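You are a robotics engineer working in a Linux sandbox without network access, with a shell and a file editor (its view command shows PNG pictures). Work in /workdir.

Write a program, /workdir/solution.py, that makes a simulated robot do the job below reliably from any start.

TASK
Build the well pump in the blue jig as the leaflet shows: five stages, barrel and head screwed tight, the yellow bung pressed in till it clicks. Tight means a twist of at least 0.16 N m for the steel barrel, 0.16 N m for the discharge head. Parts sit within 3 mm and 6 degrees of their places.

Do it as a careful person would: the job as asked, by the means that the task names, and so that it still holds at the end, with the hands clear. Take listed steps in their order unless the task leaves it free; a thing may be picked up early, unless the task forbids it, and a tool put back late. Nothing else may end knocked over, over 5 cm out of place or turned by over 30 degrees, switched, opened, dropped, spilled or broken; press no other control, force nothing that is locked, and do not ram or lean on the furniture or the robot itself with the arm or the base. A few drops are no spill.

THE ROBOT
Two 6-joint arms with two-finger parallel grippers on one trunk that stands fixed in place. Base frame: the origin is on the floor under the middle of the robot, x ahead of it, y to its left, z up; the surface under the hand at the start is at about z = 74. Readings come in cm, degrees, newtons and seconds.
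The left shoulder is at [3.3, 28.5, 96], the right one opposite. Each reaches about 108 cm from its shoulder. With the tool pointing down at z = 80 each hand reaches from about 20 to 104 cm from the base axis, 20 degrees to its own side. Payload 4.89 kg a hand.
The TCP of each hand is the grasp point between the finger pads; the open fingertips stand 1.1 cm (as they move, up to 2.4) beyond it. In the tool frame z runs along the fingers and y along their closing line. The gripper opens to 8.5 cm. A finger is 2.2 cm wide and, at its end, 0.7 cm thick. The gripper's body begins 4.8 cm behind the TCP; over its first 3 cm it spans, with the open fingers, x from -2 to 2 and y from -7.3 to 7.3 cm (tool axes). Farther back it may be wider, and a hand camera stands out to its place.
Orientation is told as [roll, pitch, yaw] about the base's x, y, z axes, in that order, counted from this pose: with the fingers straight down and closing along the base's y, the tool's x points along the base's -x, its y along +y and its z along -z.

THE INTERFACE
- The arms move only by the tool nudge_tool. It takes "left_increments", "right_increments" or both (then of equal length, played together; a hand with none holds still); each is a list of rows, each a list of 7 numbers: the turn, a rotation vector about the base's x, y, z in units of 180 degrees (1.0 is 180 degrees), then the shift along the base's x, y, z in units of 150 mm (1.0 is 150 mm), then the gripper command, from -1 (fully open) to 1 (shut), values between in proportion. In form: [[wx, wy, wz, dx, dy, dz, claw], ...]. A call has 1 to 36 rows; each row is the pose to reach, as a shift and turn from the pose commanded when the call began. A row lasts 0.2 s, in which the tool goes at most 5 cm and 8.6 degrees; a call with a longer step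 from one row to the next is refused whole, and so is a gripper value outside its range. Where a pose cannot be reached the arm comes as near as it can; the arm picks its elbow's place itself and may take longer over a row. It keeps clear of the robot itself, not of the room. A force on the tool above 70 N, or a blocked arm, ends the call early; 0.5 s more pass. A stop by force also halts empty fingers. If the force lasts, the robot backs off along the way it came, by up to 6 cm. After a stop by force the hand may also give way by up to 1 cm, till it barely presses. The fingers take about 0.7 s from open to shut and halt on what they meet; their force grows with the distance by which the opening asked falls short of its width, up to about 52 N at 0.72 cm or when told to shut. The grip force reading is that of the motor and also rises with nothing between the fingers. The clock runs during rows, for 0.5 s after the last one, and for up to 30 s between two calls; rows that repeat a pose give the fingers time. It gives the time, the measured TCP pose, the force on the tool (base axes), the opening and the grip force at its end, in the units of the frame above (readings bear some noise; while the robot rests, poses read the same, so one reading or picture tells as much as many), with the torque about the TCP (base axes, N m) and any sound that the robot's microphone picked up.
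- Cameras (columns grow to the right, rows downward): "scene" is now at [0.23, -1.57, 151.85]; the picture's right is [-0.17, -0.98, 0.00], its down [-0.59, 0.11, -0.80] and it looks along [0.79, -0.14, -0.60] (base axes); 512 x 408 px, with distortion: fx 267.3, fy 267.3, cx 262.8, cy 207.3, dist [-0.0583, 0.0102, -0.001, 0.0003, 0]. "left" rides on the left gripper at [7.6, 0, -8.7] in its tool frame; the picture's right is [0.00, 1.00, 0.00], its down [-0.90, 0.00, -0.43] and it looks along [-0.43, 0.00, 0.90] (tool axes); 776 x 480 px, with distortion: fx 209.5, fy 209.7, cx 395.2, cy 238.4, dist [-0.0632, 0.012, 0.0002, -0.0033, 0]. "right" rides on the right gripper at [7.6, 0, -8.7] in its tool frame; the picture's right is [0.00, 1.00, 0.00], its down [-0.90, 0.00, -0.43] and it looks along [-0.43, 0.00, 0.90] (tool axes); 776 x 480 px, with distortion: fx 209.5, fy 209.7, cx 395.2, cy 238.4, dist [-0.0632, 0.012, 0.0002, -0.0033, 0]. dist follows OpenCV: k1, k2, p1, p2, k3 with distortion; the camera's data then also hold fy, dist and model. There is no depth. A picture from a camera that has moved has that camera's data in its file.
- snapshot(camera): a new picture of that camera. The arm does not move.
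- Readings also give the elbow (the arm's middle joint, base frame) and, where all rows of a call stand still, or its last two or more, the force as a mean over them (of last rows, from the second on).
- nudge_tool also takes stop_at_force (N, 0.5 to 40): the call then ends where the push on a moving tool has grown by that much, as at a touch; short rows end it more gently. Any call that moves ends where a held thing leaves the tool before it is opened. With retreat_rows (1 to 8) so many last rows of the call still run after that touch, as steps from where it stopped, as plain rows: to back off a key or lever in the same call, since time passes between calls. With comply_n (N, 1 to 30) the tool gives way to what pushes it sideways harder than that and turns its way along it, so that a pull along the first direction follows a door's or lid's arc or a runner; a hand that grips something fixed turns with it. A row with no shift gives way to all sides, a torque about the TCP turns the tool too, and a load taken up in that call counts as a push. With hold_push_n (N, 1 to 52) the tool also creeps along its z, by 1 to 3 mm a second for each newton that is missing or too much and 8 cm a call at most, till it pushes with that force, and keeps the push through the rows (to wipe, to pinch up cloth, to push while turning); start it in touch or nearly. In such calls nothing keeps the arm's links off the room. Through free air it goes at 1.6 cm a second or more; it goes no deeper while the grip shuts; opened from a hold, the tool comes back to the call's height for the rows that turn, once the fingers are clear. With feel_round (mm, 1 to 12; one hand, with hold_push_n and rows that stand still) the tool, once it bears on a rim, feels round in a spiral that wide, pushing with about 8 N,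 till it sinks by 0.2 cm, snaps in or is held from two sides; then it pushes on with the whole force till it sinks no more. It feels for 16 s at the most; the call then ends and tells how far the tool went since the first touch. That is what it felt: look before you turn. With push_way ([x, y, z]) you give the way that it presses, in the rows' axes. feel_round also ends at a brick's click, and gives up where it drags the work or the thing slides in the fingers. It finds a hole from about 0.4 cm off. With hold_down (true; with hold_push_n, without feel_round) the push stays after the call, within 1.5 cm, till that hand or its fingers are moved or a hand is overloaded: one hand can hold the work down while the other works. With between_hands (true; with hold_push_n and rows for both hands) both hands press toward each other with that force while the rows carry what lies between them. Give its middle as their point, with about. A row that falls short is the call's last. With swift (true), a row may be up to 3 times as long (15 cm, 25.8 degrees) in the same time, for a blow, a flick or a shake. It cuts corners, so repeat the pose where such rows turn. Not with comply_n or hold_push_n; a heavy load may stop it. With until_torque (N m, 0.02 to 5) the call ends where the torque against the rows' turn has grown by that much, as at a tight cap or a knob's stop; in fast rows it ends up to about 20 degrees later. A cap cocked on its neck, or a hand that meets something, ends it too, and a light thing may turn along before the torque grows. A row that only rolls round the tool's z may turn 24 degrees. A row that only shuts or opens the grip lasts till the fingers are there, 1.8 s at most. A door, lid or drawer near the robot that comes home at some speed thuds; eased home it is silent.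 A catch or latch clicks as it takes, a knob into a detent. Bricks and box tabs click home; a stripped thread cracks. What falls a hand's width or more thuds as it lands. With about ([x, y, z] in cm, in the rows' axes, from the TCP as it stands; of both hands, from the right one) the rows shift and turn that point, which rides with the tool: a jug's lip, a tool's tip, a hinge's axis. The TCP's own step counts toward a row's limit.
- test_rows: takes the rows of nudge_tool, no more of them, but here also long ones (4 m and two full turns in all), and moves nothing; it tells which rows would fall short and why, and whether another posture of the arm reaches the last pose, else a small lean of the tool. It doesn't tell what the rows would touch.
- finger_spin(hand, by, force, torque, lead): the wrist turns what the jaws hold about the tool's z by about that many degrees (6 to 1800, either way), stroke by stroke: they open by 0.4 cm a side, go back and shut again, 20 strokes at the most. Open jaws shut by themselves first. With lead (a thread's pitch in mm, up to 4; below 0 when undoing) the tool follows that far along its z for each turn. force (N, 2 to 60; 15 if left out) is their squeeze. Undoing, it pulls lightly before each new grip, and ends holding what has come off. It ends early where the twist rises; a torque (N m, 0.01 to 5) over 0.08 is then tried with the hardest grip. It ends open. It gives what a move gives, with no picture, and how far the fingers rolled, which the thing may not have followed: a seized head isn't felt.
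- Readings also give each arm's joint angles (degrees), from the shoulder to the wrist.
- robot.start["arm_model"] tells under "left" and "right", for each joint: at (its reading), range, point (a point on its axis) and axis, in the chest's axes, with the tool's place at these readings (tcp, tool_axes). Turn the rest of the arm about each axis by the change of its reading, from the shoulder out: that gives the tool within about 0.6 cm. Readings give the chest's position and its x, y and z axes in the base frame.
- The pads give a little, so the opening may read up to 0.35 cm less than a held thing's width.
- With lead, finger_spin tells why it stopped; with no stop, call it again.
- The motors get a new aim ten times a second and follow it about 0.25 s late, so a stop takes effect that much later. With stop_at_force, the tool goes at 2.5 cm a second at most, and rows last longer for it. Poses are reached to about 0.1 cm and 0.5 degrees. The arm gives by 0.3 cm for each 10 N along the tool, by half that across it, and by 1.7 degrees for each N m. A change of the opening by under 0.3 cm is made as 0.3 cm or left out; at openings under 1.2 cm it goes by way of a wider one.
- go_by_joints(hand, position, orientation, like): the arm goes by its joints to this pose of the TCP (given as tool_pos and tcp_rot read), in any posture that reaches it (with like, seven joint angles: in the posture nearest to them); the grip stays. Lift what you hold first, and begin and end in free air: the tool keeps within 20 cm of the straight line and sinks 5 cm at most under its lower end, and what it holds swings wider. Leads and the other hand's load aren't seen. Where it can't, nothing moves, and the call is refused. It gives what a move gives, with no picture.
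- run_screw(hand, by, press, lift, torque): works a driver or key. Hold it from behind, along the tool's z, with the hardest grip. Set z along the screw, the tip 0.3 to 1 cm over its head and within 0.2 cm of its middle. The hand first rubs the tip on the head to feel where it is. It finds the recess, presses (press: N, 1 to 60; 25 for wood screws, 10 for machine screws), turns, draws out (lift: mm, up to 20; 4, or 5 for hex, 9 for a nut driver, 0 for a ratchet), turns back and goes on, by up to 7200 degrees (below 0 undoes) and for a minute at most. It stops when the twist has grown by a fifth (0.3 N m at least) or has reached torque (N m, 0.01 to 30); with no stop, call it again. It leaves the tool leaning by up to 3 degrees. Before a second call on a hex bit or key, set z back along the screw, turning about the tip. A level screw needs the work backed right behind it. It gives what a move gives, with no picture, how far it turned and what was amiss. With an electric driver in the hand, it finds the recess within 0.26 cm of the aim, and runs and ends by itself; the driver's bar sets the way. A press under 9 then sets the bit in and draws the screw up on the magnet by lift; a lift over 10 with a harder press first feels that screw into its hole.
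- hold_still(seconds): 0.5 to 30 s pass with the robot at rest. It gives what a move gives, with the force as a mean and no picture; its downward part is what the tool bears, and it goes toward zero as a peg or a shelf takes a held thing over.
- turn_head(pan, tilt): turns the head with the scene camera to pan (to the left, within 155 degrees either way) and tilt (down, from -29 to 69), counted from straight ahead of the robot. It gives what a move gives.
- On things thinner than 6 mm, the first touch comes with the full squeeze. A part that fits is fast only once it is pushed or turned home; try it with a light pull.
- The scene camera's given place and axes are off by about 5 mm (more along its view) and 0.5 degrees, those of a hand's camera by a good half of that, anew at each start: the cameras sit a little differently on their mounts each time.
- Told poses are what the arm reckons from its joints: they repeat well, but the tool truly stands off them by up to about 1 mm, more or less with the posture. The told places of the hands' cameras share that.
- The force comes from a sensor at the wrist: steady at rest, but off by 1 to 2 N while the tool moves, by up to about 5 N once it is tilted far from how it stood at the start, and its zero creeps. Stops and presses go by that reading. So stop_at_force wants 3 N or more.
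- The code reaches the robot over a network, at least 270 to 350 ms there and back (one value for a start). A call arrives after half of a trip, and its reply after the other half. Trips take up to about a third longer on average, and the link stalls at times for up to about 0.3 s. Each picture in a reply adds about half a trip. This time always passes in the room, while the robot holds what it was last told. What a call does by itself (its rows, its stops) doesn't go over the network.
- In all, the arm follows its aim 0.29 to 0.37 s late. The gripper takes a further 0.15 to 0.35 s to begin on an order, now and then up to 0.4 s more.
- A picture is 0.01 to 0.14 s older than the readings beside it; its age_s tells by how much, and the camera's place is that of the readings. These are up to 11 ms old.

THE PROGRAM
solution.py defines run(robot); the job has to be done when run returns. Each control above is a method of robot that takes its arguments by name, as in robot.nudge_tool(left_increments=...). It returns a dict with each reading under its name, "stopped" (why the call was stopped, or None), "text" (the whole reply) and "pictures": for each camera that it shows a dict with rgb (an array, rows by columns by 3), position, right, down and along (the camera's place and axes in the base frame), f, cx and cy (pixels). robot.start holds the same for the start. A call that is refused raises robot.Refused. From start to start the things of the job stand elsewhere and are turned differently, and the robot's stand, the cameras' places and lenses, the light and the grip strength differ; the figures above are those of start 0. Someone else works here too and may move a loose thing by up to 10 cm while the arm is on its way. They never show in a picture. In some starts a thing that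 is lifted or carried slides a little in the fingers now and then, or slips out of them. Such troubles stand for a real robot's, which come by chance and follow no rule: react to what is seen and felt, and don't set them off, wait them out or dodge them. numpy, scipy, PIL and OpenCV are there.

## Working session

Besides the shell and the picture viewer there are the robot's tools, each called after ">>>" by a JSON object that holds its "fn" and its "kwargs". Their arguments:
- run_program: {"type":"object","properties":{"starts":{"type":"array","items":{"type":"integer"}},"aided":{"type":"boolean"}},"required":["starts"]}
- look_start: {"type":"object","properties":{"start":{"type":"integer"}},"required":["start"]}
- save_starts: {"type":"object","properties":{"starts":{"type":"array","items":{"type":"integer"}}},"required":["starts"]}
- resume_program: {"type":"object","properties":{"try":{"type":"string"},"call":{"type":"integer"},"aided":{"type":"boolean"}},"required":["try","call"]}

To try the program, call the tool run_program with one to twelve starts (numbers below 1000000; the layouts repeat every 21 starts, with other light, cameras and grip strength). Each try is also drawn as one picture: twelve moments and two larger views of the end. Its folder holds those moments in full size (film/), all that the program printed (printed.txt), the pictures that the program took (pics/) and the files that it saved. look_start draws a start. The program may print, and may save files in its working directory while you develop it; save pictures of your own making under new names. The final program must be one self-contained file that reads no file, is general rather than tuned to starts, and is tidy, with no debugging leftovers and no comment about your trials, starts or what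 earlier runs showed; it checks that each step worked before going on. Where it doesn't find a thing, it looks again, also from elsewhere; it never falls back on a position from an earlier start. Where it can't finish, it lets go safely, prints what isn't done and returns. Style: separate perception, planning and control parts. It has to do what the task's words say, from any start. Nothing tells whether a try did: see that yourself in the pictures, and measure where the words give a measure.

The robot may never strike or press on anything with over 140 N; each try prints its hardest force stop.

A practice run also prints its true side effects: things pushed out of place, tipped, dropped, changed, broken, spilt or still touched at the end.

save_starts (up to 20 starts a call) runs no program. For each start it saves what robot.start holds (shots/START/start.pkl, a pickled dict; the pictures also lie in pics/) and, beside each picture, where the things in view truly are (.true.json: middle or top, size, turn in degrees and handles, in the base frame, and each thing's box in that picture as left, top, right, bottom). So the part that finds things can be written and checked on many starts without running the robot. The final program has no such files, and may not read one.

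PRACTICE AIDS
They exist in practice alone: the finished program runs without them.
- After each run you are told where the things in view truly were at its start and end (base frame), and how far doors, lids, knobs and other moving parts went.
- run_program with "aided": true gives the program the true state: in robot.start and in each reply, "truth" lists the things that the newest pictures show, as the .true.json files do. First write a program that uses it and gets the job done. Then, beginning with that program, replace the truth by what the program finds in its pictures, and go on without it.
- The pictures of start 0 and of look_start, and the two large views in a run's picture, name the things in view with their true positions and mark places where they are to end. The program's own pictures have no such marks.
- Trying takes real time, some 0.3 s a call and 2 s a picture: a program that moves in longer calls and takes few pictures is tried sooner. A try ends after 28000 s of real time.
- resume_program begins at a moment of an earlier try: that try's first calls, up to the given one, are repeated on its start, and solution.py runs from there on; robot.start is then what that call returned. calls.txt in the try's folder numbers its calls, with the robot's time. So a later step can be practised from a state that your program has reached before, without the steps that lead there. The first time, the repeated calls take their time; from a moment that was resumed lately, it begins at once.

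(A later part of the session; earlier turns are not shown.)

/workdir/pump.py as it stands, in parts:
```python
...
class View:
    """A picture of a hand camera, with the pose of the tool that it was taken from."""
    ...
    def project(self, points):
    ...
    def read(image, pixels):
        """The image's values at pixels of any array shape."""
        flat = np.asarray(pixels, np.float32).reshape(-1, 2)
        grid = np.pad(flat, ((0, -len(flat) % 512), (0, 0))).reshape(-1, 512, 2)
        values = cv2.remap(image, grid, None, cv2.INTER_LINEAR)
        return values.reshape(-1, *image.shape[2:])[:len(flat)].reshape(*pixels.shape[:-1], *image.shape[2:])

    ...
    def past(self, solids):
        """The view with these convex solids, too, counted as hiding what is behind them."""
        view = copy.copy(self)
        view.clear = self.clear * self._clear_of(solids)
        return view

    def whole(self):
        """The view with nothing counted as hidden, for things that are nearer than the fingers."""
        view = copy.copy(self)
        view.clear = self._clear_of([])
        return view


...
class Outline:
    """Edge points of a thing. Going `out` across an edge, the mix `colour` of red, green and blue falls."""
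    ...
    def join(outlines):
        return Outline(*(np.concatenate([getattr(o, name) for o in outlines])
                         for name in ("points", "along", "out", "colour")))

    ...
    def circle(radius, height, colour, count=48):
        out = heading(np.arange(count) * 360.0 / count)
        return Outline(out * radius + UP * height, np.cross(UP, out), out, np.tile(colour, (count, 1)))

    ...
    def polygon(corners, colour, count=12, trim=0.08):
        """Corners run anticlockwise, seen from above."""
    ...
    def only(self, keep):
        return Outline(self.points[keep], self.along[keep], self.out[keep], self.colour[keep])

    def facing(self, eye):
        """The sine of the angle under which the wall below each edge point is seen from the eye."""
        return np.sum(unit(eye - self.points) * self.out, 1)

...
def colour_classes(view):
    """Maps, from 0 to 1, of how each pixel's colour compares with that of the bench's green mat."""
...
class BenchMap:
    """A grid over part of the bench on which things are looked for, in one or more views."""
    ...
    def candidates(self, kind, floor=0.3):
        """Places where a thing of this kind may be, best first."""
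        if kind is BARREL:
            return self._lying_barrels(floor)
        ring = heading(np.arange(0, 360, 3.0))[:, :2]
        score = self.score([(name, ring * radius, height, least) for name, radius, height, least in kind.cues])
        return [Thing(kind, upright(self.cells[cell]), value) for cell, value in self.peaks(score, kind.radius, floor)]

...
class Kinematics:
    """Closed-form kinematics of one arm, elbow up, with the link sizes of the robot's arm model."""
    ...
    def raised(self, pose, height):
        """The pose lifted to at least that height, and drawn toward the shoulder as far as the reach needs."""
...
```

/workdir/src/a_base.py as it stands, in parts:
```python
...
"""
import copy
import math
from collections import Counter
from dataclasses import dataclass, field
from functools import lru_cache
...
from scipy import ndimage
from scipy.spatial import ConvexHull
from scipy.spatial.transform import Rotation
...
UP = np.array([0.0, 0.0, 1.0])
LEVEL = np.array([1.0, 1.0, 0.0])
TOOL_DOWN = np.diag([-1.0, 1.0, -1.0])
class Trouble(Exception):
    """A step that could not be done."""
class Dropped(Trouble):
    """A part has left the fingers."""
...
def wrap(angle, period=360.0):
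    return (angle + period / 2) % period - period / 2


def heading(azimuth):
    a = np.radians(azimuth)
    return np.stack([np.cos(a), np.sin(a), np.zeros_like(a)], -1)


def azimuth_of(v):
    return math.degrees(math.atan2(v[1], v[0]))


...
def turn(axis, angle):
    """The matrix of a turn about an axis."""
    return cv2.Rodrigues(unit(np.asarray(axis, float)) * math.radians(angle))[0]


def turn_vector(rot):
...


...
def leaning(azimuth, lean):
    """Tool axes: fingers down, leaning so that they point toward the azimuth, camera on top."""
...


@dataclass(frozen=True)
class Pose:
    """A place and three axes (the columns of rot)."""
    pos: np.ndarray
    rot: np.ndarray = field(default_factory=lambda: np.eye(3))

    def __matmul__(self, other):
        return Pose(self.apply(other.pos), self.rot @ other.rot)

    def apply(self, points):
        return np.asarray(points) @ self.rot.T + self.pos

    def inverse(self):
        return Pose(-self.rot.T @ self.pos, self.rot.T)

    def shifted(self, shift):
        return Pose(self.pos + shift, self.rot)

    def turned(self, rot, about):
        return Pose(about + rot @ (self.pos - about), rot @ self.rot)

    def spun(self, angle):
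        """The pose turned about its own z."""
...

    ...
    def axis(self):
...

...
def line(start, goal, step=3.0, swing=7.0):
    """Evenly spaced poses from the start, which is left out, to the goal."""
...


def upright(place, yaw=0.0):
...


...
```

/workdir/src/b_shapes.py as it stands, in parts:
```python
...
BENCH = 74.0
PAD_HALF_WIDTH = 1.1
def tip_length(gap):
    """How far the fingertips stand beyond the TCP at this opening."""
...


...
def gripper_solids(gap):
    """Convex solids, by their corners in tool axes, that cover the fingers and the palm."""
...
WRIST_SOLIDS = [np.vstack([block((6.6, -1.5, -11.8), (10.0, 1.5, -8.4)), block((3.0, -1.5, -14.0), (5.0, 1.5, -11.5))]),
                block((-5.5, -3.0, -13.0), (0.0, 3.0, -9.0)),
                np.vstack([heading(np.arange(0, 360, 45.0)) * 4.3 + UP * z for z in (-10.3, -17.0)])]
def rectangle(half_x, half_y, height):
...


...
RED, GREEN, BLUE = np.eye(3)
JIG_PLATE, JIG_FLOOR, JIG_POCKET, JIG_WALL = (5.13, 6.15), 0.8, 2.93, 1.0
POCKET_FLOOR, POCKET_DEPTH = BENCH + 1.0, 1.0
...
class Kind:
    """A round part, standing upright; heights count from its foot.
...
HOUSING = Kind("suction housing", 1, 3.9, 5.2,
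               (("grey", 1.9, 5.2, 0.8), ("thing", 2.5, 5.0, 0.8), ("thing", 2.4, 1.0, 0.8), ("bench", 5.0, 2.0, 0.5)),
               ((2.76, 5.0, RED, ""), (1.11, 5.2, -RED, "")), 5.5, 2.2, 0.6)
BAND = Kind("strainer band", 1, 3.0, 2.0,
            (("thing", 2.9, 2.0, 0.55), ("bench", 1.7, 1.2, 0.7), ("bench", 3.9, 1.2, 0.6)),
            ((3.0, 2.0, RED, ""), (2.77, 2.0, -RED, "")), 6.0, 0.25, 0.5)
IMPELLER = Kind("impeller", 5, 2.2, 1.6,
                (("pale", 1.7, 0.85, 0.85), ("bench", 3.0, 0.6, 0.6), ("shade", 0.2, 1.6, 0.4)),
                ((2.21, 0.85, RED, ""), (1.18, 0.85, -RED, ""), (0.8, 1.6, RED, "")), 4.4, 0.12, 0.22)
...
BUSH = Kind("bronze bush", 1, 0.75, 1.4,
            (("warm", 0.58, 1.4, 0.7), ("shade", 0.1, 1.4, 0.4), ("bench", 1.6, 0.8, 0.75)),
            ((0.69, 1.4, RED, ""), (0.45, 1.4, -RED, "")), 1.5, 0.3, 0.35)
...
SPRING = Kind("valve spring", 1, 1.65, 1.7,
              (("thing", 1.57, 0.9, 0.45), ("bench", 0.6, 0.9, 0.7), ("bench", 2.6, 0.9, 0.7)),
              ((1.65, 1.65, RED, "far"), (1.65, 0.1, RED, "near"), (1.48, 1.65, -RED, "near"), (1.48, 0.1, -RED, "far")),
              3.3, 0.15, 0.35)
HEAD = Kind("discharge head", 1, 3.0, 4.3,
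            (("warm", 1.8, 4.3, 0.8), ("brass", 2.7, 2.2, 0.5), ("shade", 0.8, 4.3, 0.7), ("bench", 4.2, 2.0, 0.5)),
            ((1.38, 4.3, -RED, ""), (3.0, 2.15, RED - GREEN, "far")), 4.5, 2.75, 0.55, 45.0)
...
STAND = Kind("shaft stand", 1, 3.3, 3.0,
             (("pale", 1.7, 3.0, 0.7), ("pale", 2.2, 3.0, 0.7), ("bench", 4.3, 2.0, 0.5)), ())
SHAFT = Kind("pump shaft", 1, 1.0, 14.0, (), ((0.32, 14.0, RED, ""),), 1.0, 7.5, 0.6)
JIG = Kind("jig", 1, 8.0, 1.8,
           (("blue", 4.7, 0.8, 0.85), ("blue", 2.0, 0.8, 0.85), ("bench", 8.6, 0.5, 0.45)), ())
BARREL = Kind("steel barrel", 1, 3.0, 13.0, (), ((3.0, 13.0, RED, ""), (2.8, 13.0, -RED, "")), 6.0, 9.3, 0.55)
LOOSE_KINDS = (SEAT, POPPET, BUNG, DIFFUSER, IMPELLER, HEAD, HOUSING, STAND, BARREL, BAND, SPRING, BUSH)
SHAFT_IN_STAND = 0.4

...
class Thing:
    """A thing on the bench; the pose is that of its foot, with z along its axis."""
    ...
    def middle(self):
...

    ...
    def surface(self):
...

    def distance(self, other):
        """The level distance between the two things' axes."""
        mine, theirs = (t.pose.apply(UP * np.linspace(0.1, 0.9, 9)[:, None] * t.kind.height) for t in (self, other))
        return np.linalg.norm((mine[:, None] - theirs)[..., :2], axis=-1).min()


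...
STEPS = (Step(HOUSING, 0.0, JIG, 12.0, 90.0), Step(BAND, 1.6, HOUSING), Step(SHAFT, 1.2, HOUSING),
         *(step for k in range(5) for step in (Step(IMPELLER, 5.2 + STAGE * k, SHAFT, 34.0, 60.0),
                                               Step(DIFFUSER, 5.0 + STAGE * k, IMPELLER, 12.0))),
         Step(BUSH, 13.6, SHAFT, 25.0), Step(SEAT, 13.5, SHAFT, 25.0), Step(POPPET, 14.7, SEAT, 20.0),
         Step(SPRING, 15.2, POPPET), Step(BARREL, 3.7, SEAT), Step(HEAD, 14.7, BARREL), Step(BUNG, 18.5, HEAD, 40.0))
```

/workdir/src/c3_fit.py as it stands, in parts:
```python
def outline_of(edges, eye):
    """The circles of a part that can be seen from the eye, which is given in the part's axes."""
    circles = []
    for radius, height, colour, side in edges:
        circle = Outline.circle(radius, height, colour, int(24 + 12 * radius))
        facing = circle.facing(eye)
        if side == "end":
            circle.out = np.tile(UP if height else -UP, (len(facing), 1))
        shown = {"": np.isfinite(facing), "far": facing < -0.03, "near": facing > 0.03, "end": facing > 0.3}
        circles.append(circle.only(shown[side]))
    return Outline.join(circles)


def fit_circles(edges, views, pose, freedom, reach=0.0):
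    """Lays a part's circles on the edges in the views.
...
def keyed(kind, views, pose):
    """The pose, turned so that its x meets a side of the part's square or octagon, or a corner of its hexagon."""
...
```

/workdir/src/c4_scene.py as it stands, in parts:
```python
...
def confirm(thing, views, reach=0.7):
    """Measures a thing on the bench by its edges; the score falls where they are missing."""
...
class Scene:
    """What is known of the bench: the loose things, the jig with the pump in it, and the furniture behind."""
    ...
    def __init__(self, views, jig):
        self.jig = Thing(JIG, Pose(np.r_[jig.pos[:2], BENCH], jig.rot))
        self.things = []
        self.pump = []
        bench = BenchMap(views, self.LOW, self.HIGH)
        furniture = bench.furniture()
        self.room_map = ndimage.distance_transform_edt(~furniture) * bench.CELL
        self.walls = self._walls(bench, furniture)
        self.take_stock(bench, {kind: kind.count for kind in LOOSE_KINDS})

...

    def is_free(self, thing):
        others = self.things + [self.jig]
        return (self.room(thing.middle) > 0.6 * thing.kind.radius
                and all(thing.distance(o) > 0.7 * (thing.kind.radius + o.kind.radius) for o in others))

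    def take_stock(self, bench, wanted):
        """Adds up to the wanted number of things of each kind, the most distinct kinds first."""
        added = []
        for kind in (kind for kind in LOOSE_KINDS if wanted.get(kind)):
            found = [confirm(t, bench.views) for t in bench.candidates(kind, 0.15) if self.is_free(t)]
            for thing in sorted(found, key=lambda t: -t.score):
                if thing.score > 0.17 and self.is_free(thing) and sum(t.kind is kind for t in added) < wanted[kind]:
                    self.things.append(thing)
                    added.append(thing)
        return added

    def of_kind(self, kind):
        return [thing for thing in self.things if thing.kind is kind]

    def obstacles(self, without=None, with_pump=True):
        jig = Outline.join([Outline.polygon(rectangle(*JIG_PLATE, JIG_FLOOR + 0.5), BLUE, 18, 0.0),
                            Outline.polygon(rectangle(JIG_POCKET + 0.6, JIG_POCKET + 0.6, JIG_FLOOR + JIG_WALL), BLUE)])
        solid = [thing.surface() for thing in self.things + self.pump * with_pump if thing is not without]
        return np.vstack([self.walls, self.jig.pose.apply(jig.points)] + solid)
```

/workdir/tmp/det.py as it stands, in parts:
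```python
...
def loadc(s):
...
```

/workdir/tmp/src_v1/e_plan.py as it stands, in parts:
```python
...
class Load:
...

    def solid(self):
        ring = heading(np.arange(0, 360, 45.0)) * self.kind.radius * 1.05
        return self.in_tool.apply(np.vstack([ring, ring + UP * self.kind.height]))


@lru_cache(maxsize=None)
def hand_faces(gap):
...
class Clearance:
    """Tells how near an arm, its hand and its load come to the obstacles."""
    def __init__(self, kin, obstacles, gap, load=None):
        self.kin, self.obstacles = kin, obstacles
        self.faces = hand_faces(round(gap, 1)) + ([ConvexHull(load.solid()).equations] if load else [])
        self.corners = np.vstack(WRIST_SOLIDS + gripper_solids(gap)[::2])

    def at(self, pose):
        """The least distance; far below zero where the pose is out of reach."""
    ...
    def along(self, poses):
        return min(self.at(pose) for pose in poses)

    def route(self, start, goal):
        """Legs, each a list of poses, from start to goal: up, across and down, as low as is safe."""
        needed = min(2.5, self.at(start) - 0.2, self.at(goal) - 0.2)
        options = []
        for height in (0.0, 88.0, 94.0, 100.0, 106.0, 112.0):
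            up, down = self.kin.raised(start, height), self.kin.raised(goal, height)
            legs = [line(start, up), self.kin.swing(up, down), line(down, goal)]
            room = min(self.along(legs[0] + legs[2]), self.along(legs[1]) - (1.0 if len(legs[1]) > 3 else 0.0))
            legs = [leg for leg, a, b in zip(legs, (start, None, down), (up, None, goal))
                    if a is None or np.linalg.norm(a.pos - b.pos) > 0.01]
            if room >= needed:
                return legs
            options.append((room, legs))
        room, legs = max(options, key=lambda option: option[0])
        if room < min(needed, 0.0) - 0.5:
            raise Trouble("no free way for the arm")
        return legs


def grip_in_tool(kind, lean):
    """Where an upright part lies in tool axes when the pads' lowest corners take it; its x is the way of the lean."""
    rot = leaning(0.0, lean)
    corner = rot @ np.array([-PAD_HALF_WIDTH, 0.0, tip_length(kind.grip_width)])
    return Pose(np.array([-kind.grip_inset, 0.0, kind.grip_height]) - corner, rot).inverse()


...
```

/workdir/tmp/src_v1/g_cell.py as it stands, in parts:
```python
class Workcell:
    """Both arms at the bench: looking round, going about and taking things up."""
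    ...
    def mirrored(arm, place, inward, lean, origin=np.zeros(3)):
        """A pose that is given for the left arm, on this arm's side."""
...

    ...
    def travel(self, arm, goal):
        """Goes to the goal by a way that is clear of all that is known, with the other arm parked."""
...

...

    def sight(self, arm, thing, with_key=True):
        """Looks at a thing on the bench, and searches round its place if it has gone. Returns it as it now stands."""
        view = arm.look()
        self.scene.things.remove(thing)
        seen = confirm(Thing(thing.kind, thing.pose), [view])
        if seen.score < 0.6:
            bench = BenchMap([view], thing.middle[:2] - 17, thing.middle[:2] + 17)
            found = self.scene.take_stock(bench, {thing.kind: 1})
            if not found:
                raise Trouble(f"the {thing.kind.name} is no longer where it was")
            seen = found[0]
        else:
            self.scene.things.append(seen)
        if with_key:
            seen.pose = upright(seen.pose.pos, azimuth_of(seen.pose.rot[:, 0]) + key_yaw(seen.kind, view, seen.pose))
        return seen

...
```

```bash
cd /workdir && python3 - <<'P'
s=open('src/b_shapes.py').read()
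s=s.replace('''Kind("steel barrel", 1, 3.0, 13.0, (), ((3.0, 13.0, RED, ""), (2.8, 13.0, -RED, "")), 6.0, 9.3, 0.55)''','''Kind("steel barrel", 1, 3.0, 12.2, (), ((3.0, 12.2, RED, ""), (2.8, 12.2, -RED, "")), 6.0, 8.7, 0.55)''')
s=s.replace('''    def distance(self, other):
        """The level''','''    def solid(self):
        ring = heading(np.arange(0, 360, 30.0)) * self.kind.radius * 1.03
        return self.pose.apply(np.vstack([ring, ring + UP * self.kind.height]))

    def distance(self, other):
        """The level''')
open('src/b_shapes.py','w').write(s)
s=open('src/c3_fit.py').read()
s=s.replace('"end": facing > 0.3','"end": facing > 0.55')
open('src/c3_fit.py','w').write(s)

s=open('src/c4_scene.py').read()
s=s.replace('''        self.things = []
        self.pump = []
''','''        self.things, self.pump, self.held = [], [], []
''')
s=s.replace("self.take_stock(bench, {kind: kind.count for kind in LOOSE_KINDS})","self.take_stock(bench)")
i=s.index('    def is_free')
s=s[:i]+'''    def is_free(self, thing):
        others = self.things + [self.jig]
        return (self.room(thing.middle) > 0.6 * thing.kind.radius
                and all(thing.distance(o) > 0.7 * (thing.kind.radius + o.kind.radius) for o in others))

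    def missing(self, kind):
        """How many things of this kind are neither known on the bench nor in a hand nor in the pump."""
        return kind.count - sum(thing.kind is kind for thing in self.things + self.pump) - self.held.count(kind)

    def take_stock(self, bench):
        """Adds the missing things that the map shows, the most distinct kinds first."""
        for kind in filter(self.missing, LOOSE_KINDS):
            found = [confirm(t, bench.views) for t in bench.candidates(kind, 0.15) if self.is_free(t)]
            for thing in sorted(found, key=lambda t: -t.score):
                if thing.score > 0.17 and self.missing(kind) and self.is_free(thing):
                    self.things.append(thing)
        for stand in self.of_kind(STAND) * self.missing(SHAFT):
            shaft = confirm(Thing(SHAFT, stand.pose.shifted(UP * SHAFT_IN_STAND)), bench.views, 1.0)
            self.things += [shaft] * (shaft.score > 0.5)

    def update(self, view, target):
        """Measures the target anew and forgets neighbours that have gone; then looks near by for what is missing."""
        seen = confirm(Thing(target.kind, target.pose), [view])
        target.pose = seen.pose if seen.score > 0.5 else target.pose
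        bare = colour_classes(view)["bench"] * view.clear
        for thing in list(self.things):
            if thing is target:
                gone = seen.score <= 0.5
            else:
                near = np.linalg.norm((thing.middle - target.middle)[:2]) < 20
                gone = (near and view.read(bare, view.project(thing.surface())).mean() > 0.7
                        and confirm(Thing(thing.kind, thing.pose), [view]).score < 0.3)
            if gone:
                self.things.remove(thing)
        if any(map(self.missing, LOOSE_KINDS + (SHAFT,))):
            self.take_stock(BenchMap([view], target.middle[:2] - 20, target.middle[:2] + 20))

    def of_kind(self, kind):
        return [thing for thing in self.things if thing.kind is kind]

    def pump_top(self):
        return max((t.pose.pos[2] + t.kind.height for t in self.pump), default=POCKET_FLOOR + POCKET_DEPTH)

    def obstacles(self, without=None, with_pump=True):
        jig = Outline.join([Outline.polygon(rectangle(*JIG_PLATE, JIG_FLOOR + 0.5), BLUE, 18, 0.0),
                            Outline.polygon(rectangle(JIG_POCKET + 0.6, JIG_POCKET + 0.6, JIG_FLOOR + JIG_WALL), BLUE)])
        solid = [thing.surface() for thing in self.things + self.pump * with_pump if thing is not without]
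        return np.vstack([self.walls, self.jig.pose.apply(jig.points)] + solid)

    def free_spots(self, near):
        """Places on the mat with room all round, the best first."""
        spots = np.array([[x, y, BENCH] for x in np.arange(68.0, 95.0, 2.0) for y in np.arange(-50.0, 51.0, 2.0)])
        room = np.minimum(cKDTree(self.obstacles()[:, :2]).query(spots[:, :2])[0], [self.room(spot) for spot in spots])
        cost = 0.15 * np.linalg.norm((spots - near)[:, :2], axis=1) - np.minimum(room, 12.0) + 0.1 * np.abs(spots[:, 0] - 82)
        return [spots[k] for k in np.argsort(cost) if room[k] > 5.0]
'''
open('src/c4_scene.py','w').write(s)
s=open('src/a_base.py').read()
s=s.replace("import ConvexHull","import ConvexHull, cKDTree").replace("from collections import Counter\n","")
open('src/a_base.py','w').write(s)

s=open('src/e_plan.py').read()
i=s.index('@dataclass\nclass Load'); j=s.index('@lru_cache')
s=s[:i]+'''@dataclass
class Load:
    """A thing in the fingers, with its pose in tool axes."""
    kind: Kind
    in_tool: Pose

    @property
    def way(self):
        """The azimuth toward which the fingers point, in the thing's own axes."""
        return azimuth_of(self.in_tool.rot[2])

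    def tool_for(self, pose):
        return pose @ self.in_tool.inverse()

    def solid(self):
        return Thing(self.kind, self.in_tool).solid()


'''+s[j:]
s=s.replace('''        self.corners = np.vstack(WRIST_SOLIDS + gripper_solids(gap)[::2])
''','''        self.corners = np.vstack(WRIST_SOLIDS + gripper_solids(gap)[::2] + ([load.solid()] if load else []))
''')
s=s.replace('''        return min(self.at(pose) for pose in poses)
''','''        least = 10.0
        for pose in poses:
            least = min(least, self.at(pose))
            if least < -5:
                break
        return least
''')
s=s.replace("for height in (0.0, 88.0, 94.0, 100.0, 106.0, 112.0):","for height in (0.0, 83.0, 86.0, 90.0, 95.0, 100.0, 106.0, 112.0):")
i=s.index('def grip_in_tool')
s=s[:i]+'''def held_as(kind, lean, height, inset, camera_under):
    """The load when the thing is upright and the pads' lowest corners are at that height, inset behind its axis."""
    rot = leaning(0.0, lean)
    corner = rot @ np.array([-PAD_HALF_WIDTH, 0.0, tip_length(kind.grip_width)])
    return Load(kind, Pose(np.array([-inset, 0.0, height]) - corner, rot).spun(180.0 * camera_under).inverse())


def opening_for(kind):
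    return min(kind.grip_width + (2.5 if kind in (SHAFT, BARREL) else 1.5), 8.5)


def column(pose, height, step=2.0):
    """Poses from that height above the pose down to it."""
    return [pose.shifted(UP * h) for h in np.linspace(height, 0, math.ceil(height / step) + 1)]


@dataclass
class Grasp:
    hand: str
    thing: Thing
    load: Load
    cost: float

    @property
    def tool(self):
        return self.load.tool_for(self.thing.pose)

    @property
    def approach(self):
        """From how far above the fingers come down on the thing."""
        tips = self.tool.apply(gripper_solids(self.load.kind.grip_width)[1])
        return self.thing.solid()[:, 2].max() + 1.0 - tips[:, 2].min()


def upright_loads(kin, thing, for_fitting):
    """(cost, load) of the ways to hold an upright thing; for fitting, the camera has to look down on it."""
    kind, outward = thing.kind, kin.outward(thing.middle)
    styles = [(0.0, 35.0, False), (1.4, 42.0, False), (3.0, 50.0, False)]
    if not for_fitting:
        styles += [(2.0, 20.0, False), (3.0, 8.0, False), (3.0, 15.0, True), (4.0, 35.0, True)]
    for cost, lean, camera_under in styles:
        load = held_as(kind, lean, kind.grip_height, min(kind.grip_inset * max(35.0 / lean, 1.0), 1.0), camera_under)
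        for azimuth in np.arange(0.0, 360.0, kind.flats or 8.0) + (thing.pose.yaw if kind.flats else outward):
            swing = wrap(kin.inward * (azimuth - outward))
            if camera_under or abs(swing) > 14:
                yield cost + 0.015 * abs(swing - 38), Load(kind, load.in_tool.spun(thing.pose.yaw - azimuth))


def lying_loads(thing):
    """(cost, load) of the ways to hold a lying thing such that it can be stood on its foot."""
    kind = thing.kind
    ends = [Pose(np.zeros(3)), Pose(UP * kind.height, turn([1, 0, 0], 180))]
    for cost, lean, camera_under in ((0.0, 60.0, False), (0.5, 66.0, False), (0.5, 53.0, False), (1.5, 50.0, True)):
        inset = 2 * PAD_HALF_WIDTH * math.cos(math.radians(lean)) - (1.5 if lean > 55 else 1.0)
        load = held_as(kind, lean, kind.height / 2 - 1.2, inset, camera_under)
        for end in ends:
            yield cost, Load(kind, load.in_tool @ end)


def possible_grasps(kins, scene, things, for_fitting):
    """The grasps on any of these things that are in reach and clear of all else, best first."""
    grasps = []
    for thing in things:
        obstacles = scene.obstacles(without=thing)
        for hand, kin in kins.items():
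            clearance = Clearance(kin, obstacles, opening_for(thing.kind))
            for cost, load in lying_loads(thing) if thing.lying else upright_loads(kin, thing, for_fitting):
                grasp = Grasp(hand, thing, load, cost + 0.04 * np.linalg.norm(thing.middle - kin.base))
                room = clearance.along(column(grasp.tool, grasp.approach, 3.0)[::-1])
                if room > 0.0:
                    grasp.cost -= 4 * min(room, 1.2)
                    grasps.append(grasp)
    return sorted(grasps, key=lambda grasp: grasp.cost)


def fitting_yaws(kin, scene, load, step, key):
    """(cost, yaw) of the ways in which the hand can bring its load down into the pump, best first."""
    foot = scene.jig.pose.pos * LEVEL + UP * (POCKET_FLOOR + step.seat)
    clearance = Clearance(kin, scene.obstacles(with_pump=False), opening_for(load.kind))
    outward, options = kin.outward(foot), []
    yaws = np.arange(0.0, 360.0, step.key or 8.0) + (key if step.key else outward - load.way)
    for yaw in yaws:
        swing = wrap(kin.inward * (yaw + load.way - outward))
        if 14 < swing < 110:
            room = clearance.along(column(load.tool_for(upright(foot, yaw)), scene.pump_top() + 1.5 - foot[2], 6.0))
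            if room > 0.2:
                options.append((0.03 * abs(swing - 38) - 3 * min(room, 1.2), float(yaw)))
    return sorted(options)


def grasp_for_fitting(kins, scene, things, step, key):
    """The best grasp after which the thing can go straight into the pump, or None."""
    options = []
    for grasp in possible_grasps(kins, scene, things, True):
        yaws = fitting_yaws(kins[grasp.hand], scene, grasp.load, step, key)
        if yaws:
            options.append((grasp.cost + yaws[0][0], grasp))
        if len(options) >= (8 if step.key else 3):
            break
    return min(options, key=lambda option: option[0])[1] if options else None


def place_to_stand(kin, scene, load, near):
    """A pose on a free spot of the bench at which the hand can stand its load, or None."""
    clearance = Clearance(kin, scene.obstacles(), opening_for(load.kind))
    for spot in scene.free_spots(near)[:60:3]:
        outward = kin.outward(spot)
        camera_under = load.in_tool.rot[0, 2] < 0
        for swing in sorted(np.arange(-170.0, 180.0, 15.0), key=lambda s: abs(s - 40)):
            pose = upright(spot, outward + kin.inward * swing - load.way)
            if (camera_under or abs(swing) > 14) and clearance.along(column(load.tool_for(pose), 8.0, 4.0)[::-1]) > 1.0:
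                return pose
    return None
'''
open('src/e_plan.py','w').write(s)
P
cat > src/f_arm.py <<'E'
# ======================================================================================
# Control
# ======================================================================================


class Arm:
    """One arm with its hand and camera. Rows count from the commanded pose, of which it keeps book as `aim`."""
    MAX_ROWS = 36
    FULL_GAP = 8.5

    def __init__(self, robot, hand):
        self.robot, self.hand = robot, hand
        self.reply = robot.start
        self.kin = Kinematics(robot.start, hand)
        self.aim = self.measured
        self.claw = -1.0
        self.mount = np.zeros(6)
        self.load = None

    @property
    def measured(self):
        rot = Rotation.from_euler("xyz", self.reply[self.hand + "_tcp_rot"], degrees=True).as_matrix()
        return Pose(np.array(self.reply[self.hand + "_tool_pos"], float), rot @ TOOL_DOWN)

    @property
    def part(self):
        """The pose of what the hand holds."""
        return self.measured @ self.load.in_tool

    @property
    def gap(self):
        return self.reply[self.hand + "_finger_gap"]

    @property
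    def force(self):
        return np.array(self.reply[self.hand + "_wrist_force"], float)

    @property
    def torque(self):
        return np.array(self.reply[self.hand + "_torque"], float)

    def _take(self, reply):
        self.reply = reply
        if self.load and ("left the tool" in (reply.get("stopped") or "") or self.gap < self.load.kind.grip_width - 0.6):
            self.aim = self.measured
            raise Dropped(f"the {self.load.kind.name} slipped out of the fingers")

    def play(self, poses, **options):
        """Runs the poses as rows. Returns why the motion stopped, or None."""
        for first in range(0, len(poses), self.MAX_ROWS):
            batch = poses[first:first + self.MAX_ROWS]
            rows = [[*map(float, turn_vector(p.rot @ self.aim.rot.T) / 180),
                     *map(float, (p.pos - self.aim.pos) / 15), self.claw] for p in batch]
            self._take(self.robot.nudge_tool(**{self.hand + "_increments": rows}, **options))
            stopped = self.reply["stopped"]
            self.aim = self.measured if stopped or "hold_push_n" in options else batch[-1]
            if stopped:
                return stopped
        return None

    def move(self, goal, step=2.0, swing=6.0):
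        """A straight move through free air."""
        self.follow(line(self.aim, goal, step, swing))

    def follow(self, poses):
        stopped = self.play(poses)
        if stopped:
            raise Trouble(f"the {self.hand} arm was {stopped}")

    def feel(self, goal, step=0.15, force=4.0):
        """A slow straight move that ends at a touch. Returns whether it touched."""
        return bool(self.play(line(self.aim, goal, step, 2.0), stop_at_force=force))

    def rest(self, seconds=0.5):
        self._take(self.robot.hold_still(seconds=seconds))
        self.aim = self.measured

    def open_on_the_way(self, gap):
        self.claw = float(np.clip(1 - 2 * gap / self.FULL_GAP, -1, 1))

    def set_gap(self, gap):
        self.open_on_the_way(gap)
        self.play([self.aim])

    def look(self):
        self.rest()
        picture = self.robot.snapshot(camera=self.hand)["pictures"][self.hand]
        return View(picture, self.measured, self.gap, self.mount)
E
python3 - <<'P'
s=open('/workdir/src/g_cell.py').read()
i=s.index('    def sight(')
s=s[:i]+'''    def survey_again(self):
        """Looks over the whole bench for what is missing."""
        views = []
        for arm in self.arms.values():
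            for spot in self.SURVEY:
                self.travel(arm, arm.kin.raised(self.mirrored(arm, *spot), self.scene.pump_top() + 7))
                views.append(arm.look())
        self.scene.take_stock(BenchMap(views, Scene.LOW, Scene.HIGH))

    def sight(self, arm, thing):
        """Looks at a thing on the bench. Returns the view, or None if the thing is no longer there."""
        view = arm.look()
        self.scene.update(view, thing)
        return view if thing in self.scene.things else None

    def take(self, kind, choose):
        """Takes up a thing of this kind by the grasp that choose(kinematics, things) gives. Returns the arm."""
        for _ in range(6):
            if not self.scene.of_kind(kind):
                self.survey_again()
            grasp = choose(self.kins, self.scene.of_kind(kind))
            if grasp is None:
                return None
            arm, thing = self.arms[grasp.hand], grasp.thing
            arm.open_on_the_way(opening_for(kind))
            views = []
            for pose in viewing_poses(arm.kin, self.scene, grasp):
                self.travel(arm, pose)
                views.append(self.sight(arm, thing))
                if views[-1] is None:
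                    break
            else:
                thing.pose = thing.pose if thing.lying else keyed(kind, views, thing.pose)
                grasp = choose({arm.hand: arm.kin}, [thing])
                if grasp and self.grip(arm, grasp):
                    return arm
        raise Trouble(f"the {kind.name} could not be taken up")

    def grip(self, arm, grasp):
        """Comes down on a thing, shuts the fingers and lifts it. Returns whether that worked."""
        thing, kind = grasp.thing, grasp.thing.kind
        self.travel(arm, grasp.tool.shifted(UP * grasp.approach))
        if self.sight(arm, thing) is None:
            return False
        above = grasp.tool.shifted(UP * grasp.approach)
        arm.move(above)
        held = not arm.feel(grasp.tool, 0.4, 6.0) or arm.aim.pos[2] < grasp.tool.pos[2] + 0.2
        if held:
            held = self.shut_on_flats(arm, thing) if kind is SHAFT else self.shut(arm, kind)
        if not held:
            arm.set_gap(opening_for(kind))
            arm.move(above)
            return False
        arm.rest()
        arm.load = grasp.load if thing.lying else Load(kind, arm.measured.inverse() @ thing.pose)
        self.scene.things.remove(thing)
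        self.scene.held.append(kind)
        arm.move(arm.aim.shifted(UP * (4.0 if kind is SHAFT else 2.5)), 0.7)
        if not thing.lying:
            view = arm.look()
            pose = held_pose(kind, view, arm.part)
            arm.load.in_tool = view.tool.inverse() @ (pose if kind is HOUSING else keyed(kind, [view], pose))
        return True

    @staticmethod
    def shut(arm, kind):
        arm.set_gap(0.0)
        return -0.5 < arm.gap - kind.grip_width < 0.25

    @staticmethod
    def shut_on_flats(arm, shaft):
        """Shuts the fingers on the shaft from one side after another, till the opening shows them on its flats."""
        straight = arm.aim
        for twist in (0.0, 20.0, -20.0, 10.0):
            if twist:
                arm.set_gap(opening_for(SHAFT))
                arm.move(straight.turned(turn(UP, twist), shaft.pose.pos))
            arm.set_gap(0.0)
            if -0.2 < arm.gap - SHAFT.grip_width < 0.03:
                shaft.pose = upright(shaft.pose.pos, azimuth_of(arm.aim.axis))
                return True
        return False

    def let_go(self, arm):
        kind, arm.load = arm.load.kind, None
        self.scene.held.remove(kind)
        arm.set_gap(opening_for(kind))

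    def stand_down(self, arm):
        """Stands what the hand holds upright on a free spot of the bench."""
        kind = arm.load.kind
        pose = place_to_stand(arm.kin, self.scene, arm.load, arm.part.pos)
        if pose is None:
            raise Trouble(f"no room to put the {kind.name} down")
        goal = arm.load.tool_for(pose)
        self.travel(arm, goal.shifted(UP * 3.0))
        arm.move(goal.shifted(UP * 1.2))
        arm.feel(goal.shifted(-UP * 1.5), 0.15, 5.0)
        thing = Thing(kind, upright(arm.part.pos * LEVEL + UP * BENCH, pose.yaw))
        self.let_go(arm)
        self.scene.things.append(thing)
        arm.move(arm.aim.shifted(-arm.aim.axis * 6.0), 1.0)

    def bring_out(self, kind):
        """Takes a thing that lies on its side or stands where it is awkward, and stands it in the open."""
        def choose(kins, things):
            for grasp in possible_grasps(kins, self.scene, things, False)[:12]:
                if place_to_stand(kins[grasp.hand], self.scene, stood_on_foot(grasp.load), grasp.thing.middle):
                    return grasp
            return None

        arm = self.take(kind, choose)
        if arm is None:
            raise Trouble(f"no way to take the {kind.name}")
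        arm.load = stood_on_foot(arm.load)
        self.stand_down(arm)

    def fetch(self, step, key):
        """Takes up the step's part such that it can go into the pump. Returns the arm that holds it."""
        def choose(kins, things):
            return grasp_for_fitting(kins, self.scene, [t for t in things if not t.lying], step, key)

        for _ in range(3):
            arm = self.take(step.kind, choose)
            if arm:
                return arm
            self.bring_out(step.kind)
        raise Trouble(f"no way to take the {step.kind.name}")
'''
open('/workdir/src/g_cell.py','w').write(s)
P
```

```text
(no output)
```

```bash
cd /workdir && python3 - <<'P'
s=open('src/b_shapes.py').read()
s=s.replace("SHAFT_IN_STAND = 0.4","REVERSIBLE = (BARREL, BAND, BUSH, SPRING)\nSHAFT_IN_STAND = 0.4")
open('src/b_shapes.py','w').write(s)

s=open('src/c3_fit.py').read()
s=s.replace('''        if side == "end":
            circle.out = np.tile(UP if height else -UP, (len(facing), 1))
        shown = {"": np.isfinite(facing), "far": facing < -0.03, "near": facing > 0.03, "end": facing > 0.55}
        circles.append(circle.only(shown[side]))
''','''        shown = {"": np.isfinite(facing), "far": facing < -0.03, "near": facing > 0.03, "end": facing > 0.55 * facing.max()}
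        if side == "end":
            circle.out = np.tile(UP if height else -UP, (len(facing), 1))
        circles.append(circle.only(shown[side]))
''')
s+='''

def measure(kind, views, pose, freedom, reach):
    """The pose of a part that is thought to be at this one, or None if the views do not show it."""
    views = [view.whole() for view in views] if kind is SHAFT else views
    pose, support = fit_circles(kind.edges, views, pose, freedom, reach)
    return pose if support > 0.3 else None
'''
open('src/c3_fit.py','w').write(s)

s=open('src/e_plan.py').read()
s=s.replace('''    cost: float

    @property
    def tool(self):
        return self.load.tool_for(self.thing.pose)
''','''    cost: float
    by_other_end: bool = False

    @property
    def tool(self):
        other_end = Pose(UP * self.thing.kind.height, turn([1, 0, 0], 180))
        return self.load.tool_for(self.thing.pose @ other_end if self.by_other_end else self.thing.pose)
''')
s=s.replace('''def upright_loads(kin, thing, for_fitting):
    """(cost, load) of the ways to hold''','''def upright_grasps(hand, kin, thing, for_fitting):
    """The ways to hold''')
s=s.replace('''                yield cost + 0.015 * abs(swing - 38), Load(kind, load.in_tool.spun(thing.pose.yaw - azimuth))''','''                turned = Load(kind, load.in_tool.spun(thing.pose.yaw - azimuth))
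                yield Grasp(hand, thing, turned, cost + 0.015 * abs(swing - 38))''')
i=s.index('def lying_loads'); j=s.index('def possible_grasps')
s=s[:i]+'''def lying_grasps(hand, thing):
    """The ways to hold a lying thing such that it can be stood on its foot."""
    kind = thing.kind
    for cost, lean, camera_under in ((0.0, 60.0, False), (0.5, 66.0, False), (0.5, 53.0, False), (1.5, 50.0, True)):
        inset = 2 * PAD_HALF_WIDTH * math.cos(math.radians(lean)) - (1.5 if lean > 55 else 1.0)
        load = held_as(kind, lean, kind.height / 2 - 1.2, inset, camera_under)
        for by_other_end in {False, kind in REVERSIBLE}:
            yield Grasp(hand, thing, load, cost, by_other_end)


'''+s[j:]
s=s.replace('''            for cost, load in lying_loads(thing) if thing.lying else upright_loads(kin, thing, for_fitting):
                grasp = Grasp(hand, thing, load, cost + 0.04 * np.linalg.norm(thing.middle - kin.base))
''','''            for grasp in lying_grasps(hand, thing) if thing.lying else upright_grasps(hand, kin, thing, for_fitting):
''')
s=s.replace("grasp.cost -= 4 * min(room, 1.2)","grasp.cost += 0.04 * np.linalg.norm(thing.middle - kin.base) - 4 * min(room, 1.2)")
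s+='''

def viewing_poses(kin, scene, grasp):
    """Poses from which to look at a thing before taking it; the housing's foot shows only from the sides."""
    thing = grasp.thing
    clearance = Clearance(kin, scene.obstacles(), opening_for(thing.kind))
    top, outward = thing.solid()[:, 2].max(), kin.outward(thing.middle)
    wished = np.clip(wrap(kin.inward * (azimuth_of(grasp.tool.axis) - outward)), 18, 80)

    def first_clear(swing, back, rise):
        options = []
        for higher, farther, turned in itertools.product((0, 4, 8, 14), (0, 4), (0, 15, -15, 30, -30)):
            azimuth = outward + kin.inward * max(swing + turned, 16)
            tips = thing.middle * LEVEL + UP * (top + rise + higher) - heading(azimuth) * (back + farther)
            pose = kin.raised(Pose(tips, leaning(azimuth, 35.0)), 0.0)
            options.append((clearance.at(pose), pose))
            if options[-1][0] > 2.0:
                return pose
        return max(options, key=lambda option: option[0])[1]

    if thing.kind is HOUSING:
        return [first_clear(wished + (45 if wished < 40 else -30), 8.0, 5.0), first_clear(wished, 8.0, 5.0)]
    return [first_clear(wished, 3.0, 9.0 if thing.kind.height < 10 or thing.lying else 4.5)]


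def staging_pose(kin, scene, load, pose):
    """The lowest clear pose under this one, from which the hand can rise straight to it."""
    clearance = Clearance(kin, scene.obstacles(), load.kind.grip_width, load)
    for lower in column(pose, -25.0, 1.0)[::-1]:
        if clearance.at(lower) < 2.3:
            break
        pose = lower
    return pose
'''
s=s.replace("math.ceil(height / step) + 1","math.ceil(abs(height) / step) + 1")
open('src/e_plan.py','w').write(s)

s=open('src/a_base.py').read()
s=s.replace("import copy\n","import copy\nimport itertools\n")
open('src/a_base.py','w').write(s)

s=open('src/g_cell.py').read()
s=s.replace("stood_on_foot(grasp.load)","grasp.load").replace("        arm.load = stood_on_foot(arm.load)\n","")
s=s.replace('''            view = arm.look()
            pose = held_pose(kind, view, arm.part)
            arm.load.in_tool = view.tool.inverse() @ (pose if kind is HOUSING else keyed(kind, [view], pose))
        return True
''','''            self.check_hold(arm, with_key=kind is not HOUSING)
        return True

    @staticmethod
    def check_hold(arm, with_key=False):
        """Looks at how the load sits in the fingers. Returns the view, in which the load hides what is behind it."""
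        view, kind = arm.look(), arm.load.kind
        pose = measure(kind, [view], arm.part, [0.5, 0.5, 0, 0, 0, 0], 0.4)
        if pose is not None:
            arm.load = Load(kind, view.tool.inverse() @ (keyed(kind, [view], pose) if with_key else pose))
        return view.past([Thing(kind, arm.part).solid()])
''')
open('src/g_cell.py','w').write(s)
P
cat > src/h_build.py <<'E'
class Builder:
    """Goes through the leaflet's steps."""
    BESIDE = 10.0

    def __init__(self, robot):
        self.cell = Workcell(robot)
        self.hexagon = 0.0

    @property
    def scene(self):
        return self.cell.scene

    def key_for(self, step):
        return self.hexagon if step.kind is IMPELLER else self.scene.jig.pose.yaw

    def place_of(self, arm, kind):
        """Where the topmost part of this kind stands in the pump, as this arm reckons."""
        height = max(thing.pose.pos[2] for thing in self.scene.pump if thing.kind is kind)
        return upright(self.cell.jig_seen[arm.hand].pos * LEVEL + UP * height)

    def line_up(self, arm, step):
        """Carries the load low to the pump's side, raises it and sets it over the pump. Returns its pose there."""
        cell, kind = self.cell, step.kind
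        yaws = fitting_yaws(arm.kin, self.scene, arm.load, step, self.key_for(step))
        if not yaws:
            raise Trouble(f"no way to bring the {kind.name} into the pump")
        axis, top = cell.jig_seen[arm.hand].pos * LEVEL, self.scene.pump_top()
        over, back = upright(axis + UP * (top + 1.0), yaws[0][1]), -heading(yaws[0][1] + arm.load.way)
        beside = arm.load.tool_for(over.shifted(back * self.BESIDE))
        cell.travel(arm, staging_pose(arm.kin, self.scene, arm.load, beside))
        cell.travel(arm, beside)
        views = [cell.check_hold(arm, with_key=kind in (IMPELLER, HEAD))]
        if step.guide is not JIG:
            arm.move(arm.load.tool_for(over.shifted(back * (kind.radius + min(step.guide.radius, 2.8) + 0.3))))
            views.append(cell.check_hold(arm))
            guide = measure(step.guide, views, self.place_of(arm, step.guide), [0.4, 0.4, 0.15, 0, 0, 0], 0.6)
            if guide is None:
                raise Trouble(f"the {step.guide.name} is not seen in the pump")
            axis = guide.pos * LEVEL
        for _ in range(3):
            over = upright(axis + UP * (top + 0.5), over.yaw)
            arm.move(arm.load.tool_for(over), 1.0)
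            view = cell.check_hold(arm)
            if step.guide is SHAFT:
                guide = measure(SHAFT, [view], guide, [0.2, 0.2, 0, 0, 0, 0], 0.15) or guide
                axis = guide.pos * LEVEL
            if np.linalg.norm(arm.part.pos * LEVEL - axis) < 0.05:
                break
        return upright(axis + UP * (top + 0.5), over.yaw)

    def lower(self, arm, step, over):
        """Brings the load down from over the pump and pushes it home. Returns how far it stays above its seat."""
        seat = POCKET_FLOOR + step.seat
        slant = np.zeros(3)
        if step.kind is IMPELLER:
            slant = (over.pos - self.cell.jig_seen[arm.hand].pos) * LEVEL / (SHAFT.height - 2.0)

        def tool_at(height):
            return arm.load.tool_for(over.shifted((UP + slant) * (height - over.pos[2])))

        for height, pace in ((over.pos[2] - 1.7, 0.12), (seat + 1.1, 0.3), (seat - 0.5, 0.12)):
            if arm.part.pos[2] > height + 0.2 and arm.feel(tool_at(max(height, seat - 0.5)), pace):
                break
        left = arm.part.pos[2] - seat
        shift = (UP + slant * left / (left + 3.0)) * (left + 0.3 + 0.065 * step.push)
        arm.feel(arm.aim.shifted(-shift), 0.3 if left > 1.0 else 0.12, step.push)
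        return arm.part.pos[2] - seat

    def feel_in(self, arm, step):
        arm.play([arm.aim] * 3, hold_push_n=max(step.push, 10.0), push_way=[0, 0, -1], feel_round=3)
        arm.rest()
        return arm.part.pos[2] - POCKET_FLOOR - step.seat

    def leave(self, arm, step):
        """Lets go and looks at the part from above and from the side. Returns its pose, or None if it is not seen."""
        pose, back = arm.part, -heading(azimuth_of(arm.aim.axis))
        self.cell.let_go(arm)
        self.scene.pump.append(Thing(step.kind, upright(self.scene.jig.pose.pos * LEVEL + UP * (POCKET_FLOOR + step.seat))))
        arm.move(arm.aim.shifted(UP * (step.kind.height - step.kind.grip_height + 0.6 if step.kind.height < 10 else 1.0)), 1.0)
        views = [arm.look()]
        arm.move(arm.aim.shifted(back * 8.0), 1.5)
        views.append(arm.look())
        return measure(step.kind, views, pose, [0.3, 0.3, 0.6, 4, 4, 0], 0.5)
E
./build.sh && cat > tmp/t18.py <<'E'
import sys,time; sys.path.insert(0,'/workdir/tmp')
from det import loadc
from views import *
for s in range(10):
    Vs,jy,T=loadc(s); Vs=[v for v in Vs if v.tag=='survey']; sc=Scene(Vs,Pose(np.array([86,jy,74.8]))); pickle.dump(sc,open('data/scene%d.pkl'%s,'wb'))
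    st=pickle.load(open('shots/%d/start.pkl'%s,'rb')); kins={h:Kinematics(st,h) for h in ('left','right')}
    t0=time.time(); out=[len(sc.things),[k.name for k in LOOSE_KINDS+(SHAFT,) if sc.missing(k)]]
    for step in STEPS:
        k=step.kind; th=sc.of_kind(k)
        if not th: out.append('NONE'); continue
        g=grasp_for_fitting(kins,sc,[t for t in th if not t.lying],step,0)
        if g is None:
            gs=[(g,place_to_stand(kins[g.hand],sc,g.load,g.thing.middle)) for g in possible_grasps(kins,sc,th,False)[:12]]; gs=[x for x in gs if x[1]]
            out.append('%s:OUT%d'%(k.name[-4:],len(gs)))
            if not gs: sc.things.remove(th[0]); continue
            g,p=gs[0]; out.append('%s%.0f%s'%(g.hand[0],g.tool.tilt and 180-g.tool.tilt,p.pos[:2])); g.thing.pose=p
            g=grasp_for_fitting(kins,sc,[g.thing],step,0)
        viewing_poses(kins[g.hand],sc,g)
        out.append('%s%.0f'%(g.hand[0],180-g.tool.tilt))
        sc.things.remove(g.thing); sc.pump.append(Thing(k,upright([86,jy,75+step.seat])))
    print(s,round(time.time()-t0),*out)
E
python3 tmp/t18.py
```

```text
0 22 21 [] l35 r35 l35 l35 r35 l35 r35 l35 r35 l35 r35 r35 r35 l35 l35 l35 l35 rrel:OUT6 r30[ 80. -36.] r35 r35 r35
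1 18 20 ['pump shaft'] r35 r35 NONE l35 r35 l35 r35 l35 r35 l35 r35 l35 r35 l35 l35 l35 l35 rrel:OUT7 r30[ 82. -46.] r35 l35 r35
2 14 20 ['pump shaft'] l35 l35 NONE l35 r35 l35 r35 r35 r35 l35 r35 l35 r35 l35 l35 l35 l35 rrel:OUT4 r30[ 82. -32.] r35 r35 r35
3 18 20 ['steel barrel'] l35 r35 l35 r35 r35 l35 r35 l35 l35 l35 r35 l35 r35 l35 l35 l35 l35 NONE r35 r35
4 16 21 [] l35 l35 l35 l35 r35 l35 r35 l35 l35 r35 r35 l35 r35 l35 l35 l35 l35 rrel:OUT8 r30[ 76. -46.] r35 r35 r35
5 15 20 ['pump shaft'] l35 r35 NONE l35 l35 l35 r35 r35 r35 l35 r35 l35 r35 l35 l35 l35 l35 rrel:OUT8 r30[ 84. -22.] r35 r35 r35
6 14 20 ['pump shaft'] r35 r35 NONE l35 r35 l35 r35 l35 r35 l35 r35 l35 r35 l35 r35 l35 l35 rrel:OUT8 r30[ 90. -50.] r35 r35 r35
7 14 20 ['pump shaft'] r35 r35 NONE l35 r35 l35 r35 l35 r35 l35 r35 l50 r35 l35 l35 l35 l35 rrel:OUT4 r30[ 82. -24.] r35 r35 r35
8 18 21 [] l35 r35 l35 l35 r35 l35 r35 l35 l35 l35 r35 l35 r35 l35 l35 l35 l35 rrel:OUT10 r30[ 82. -34.] r35 r35 r35
9 14 20 ['pump shaft'] l35 l35 NONE l35 r35 l35 r35 l35 r35 l35 r35 r42 r35 l35 r35 l35 l35 rrel:OUT0 r35 r35
```

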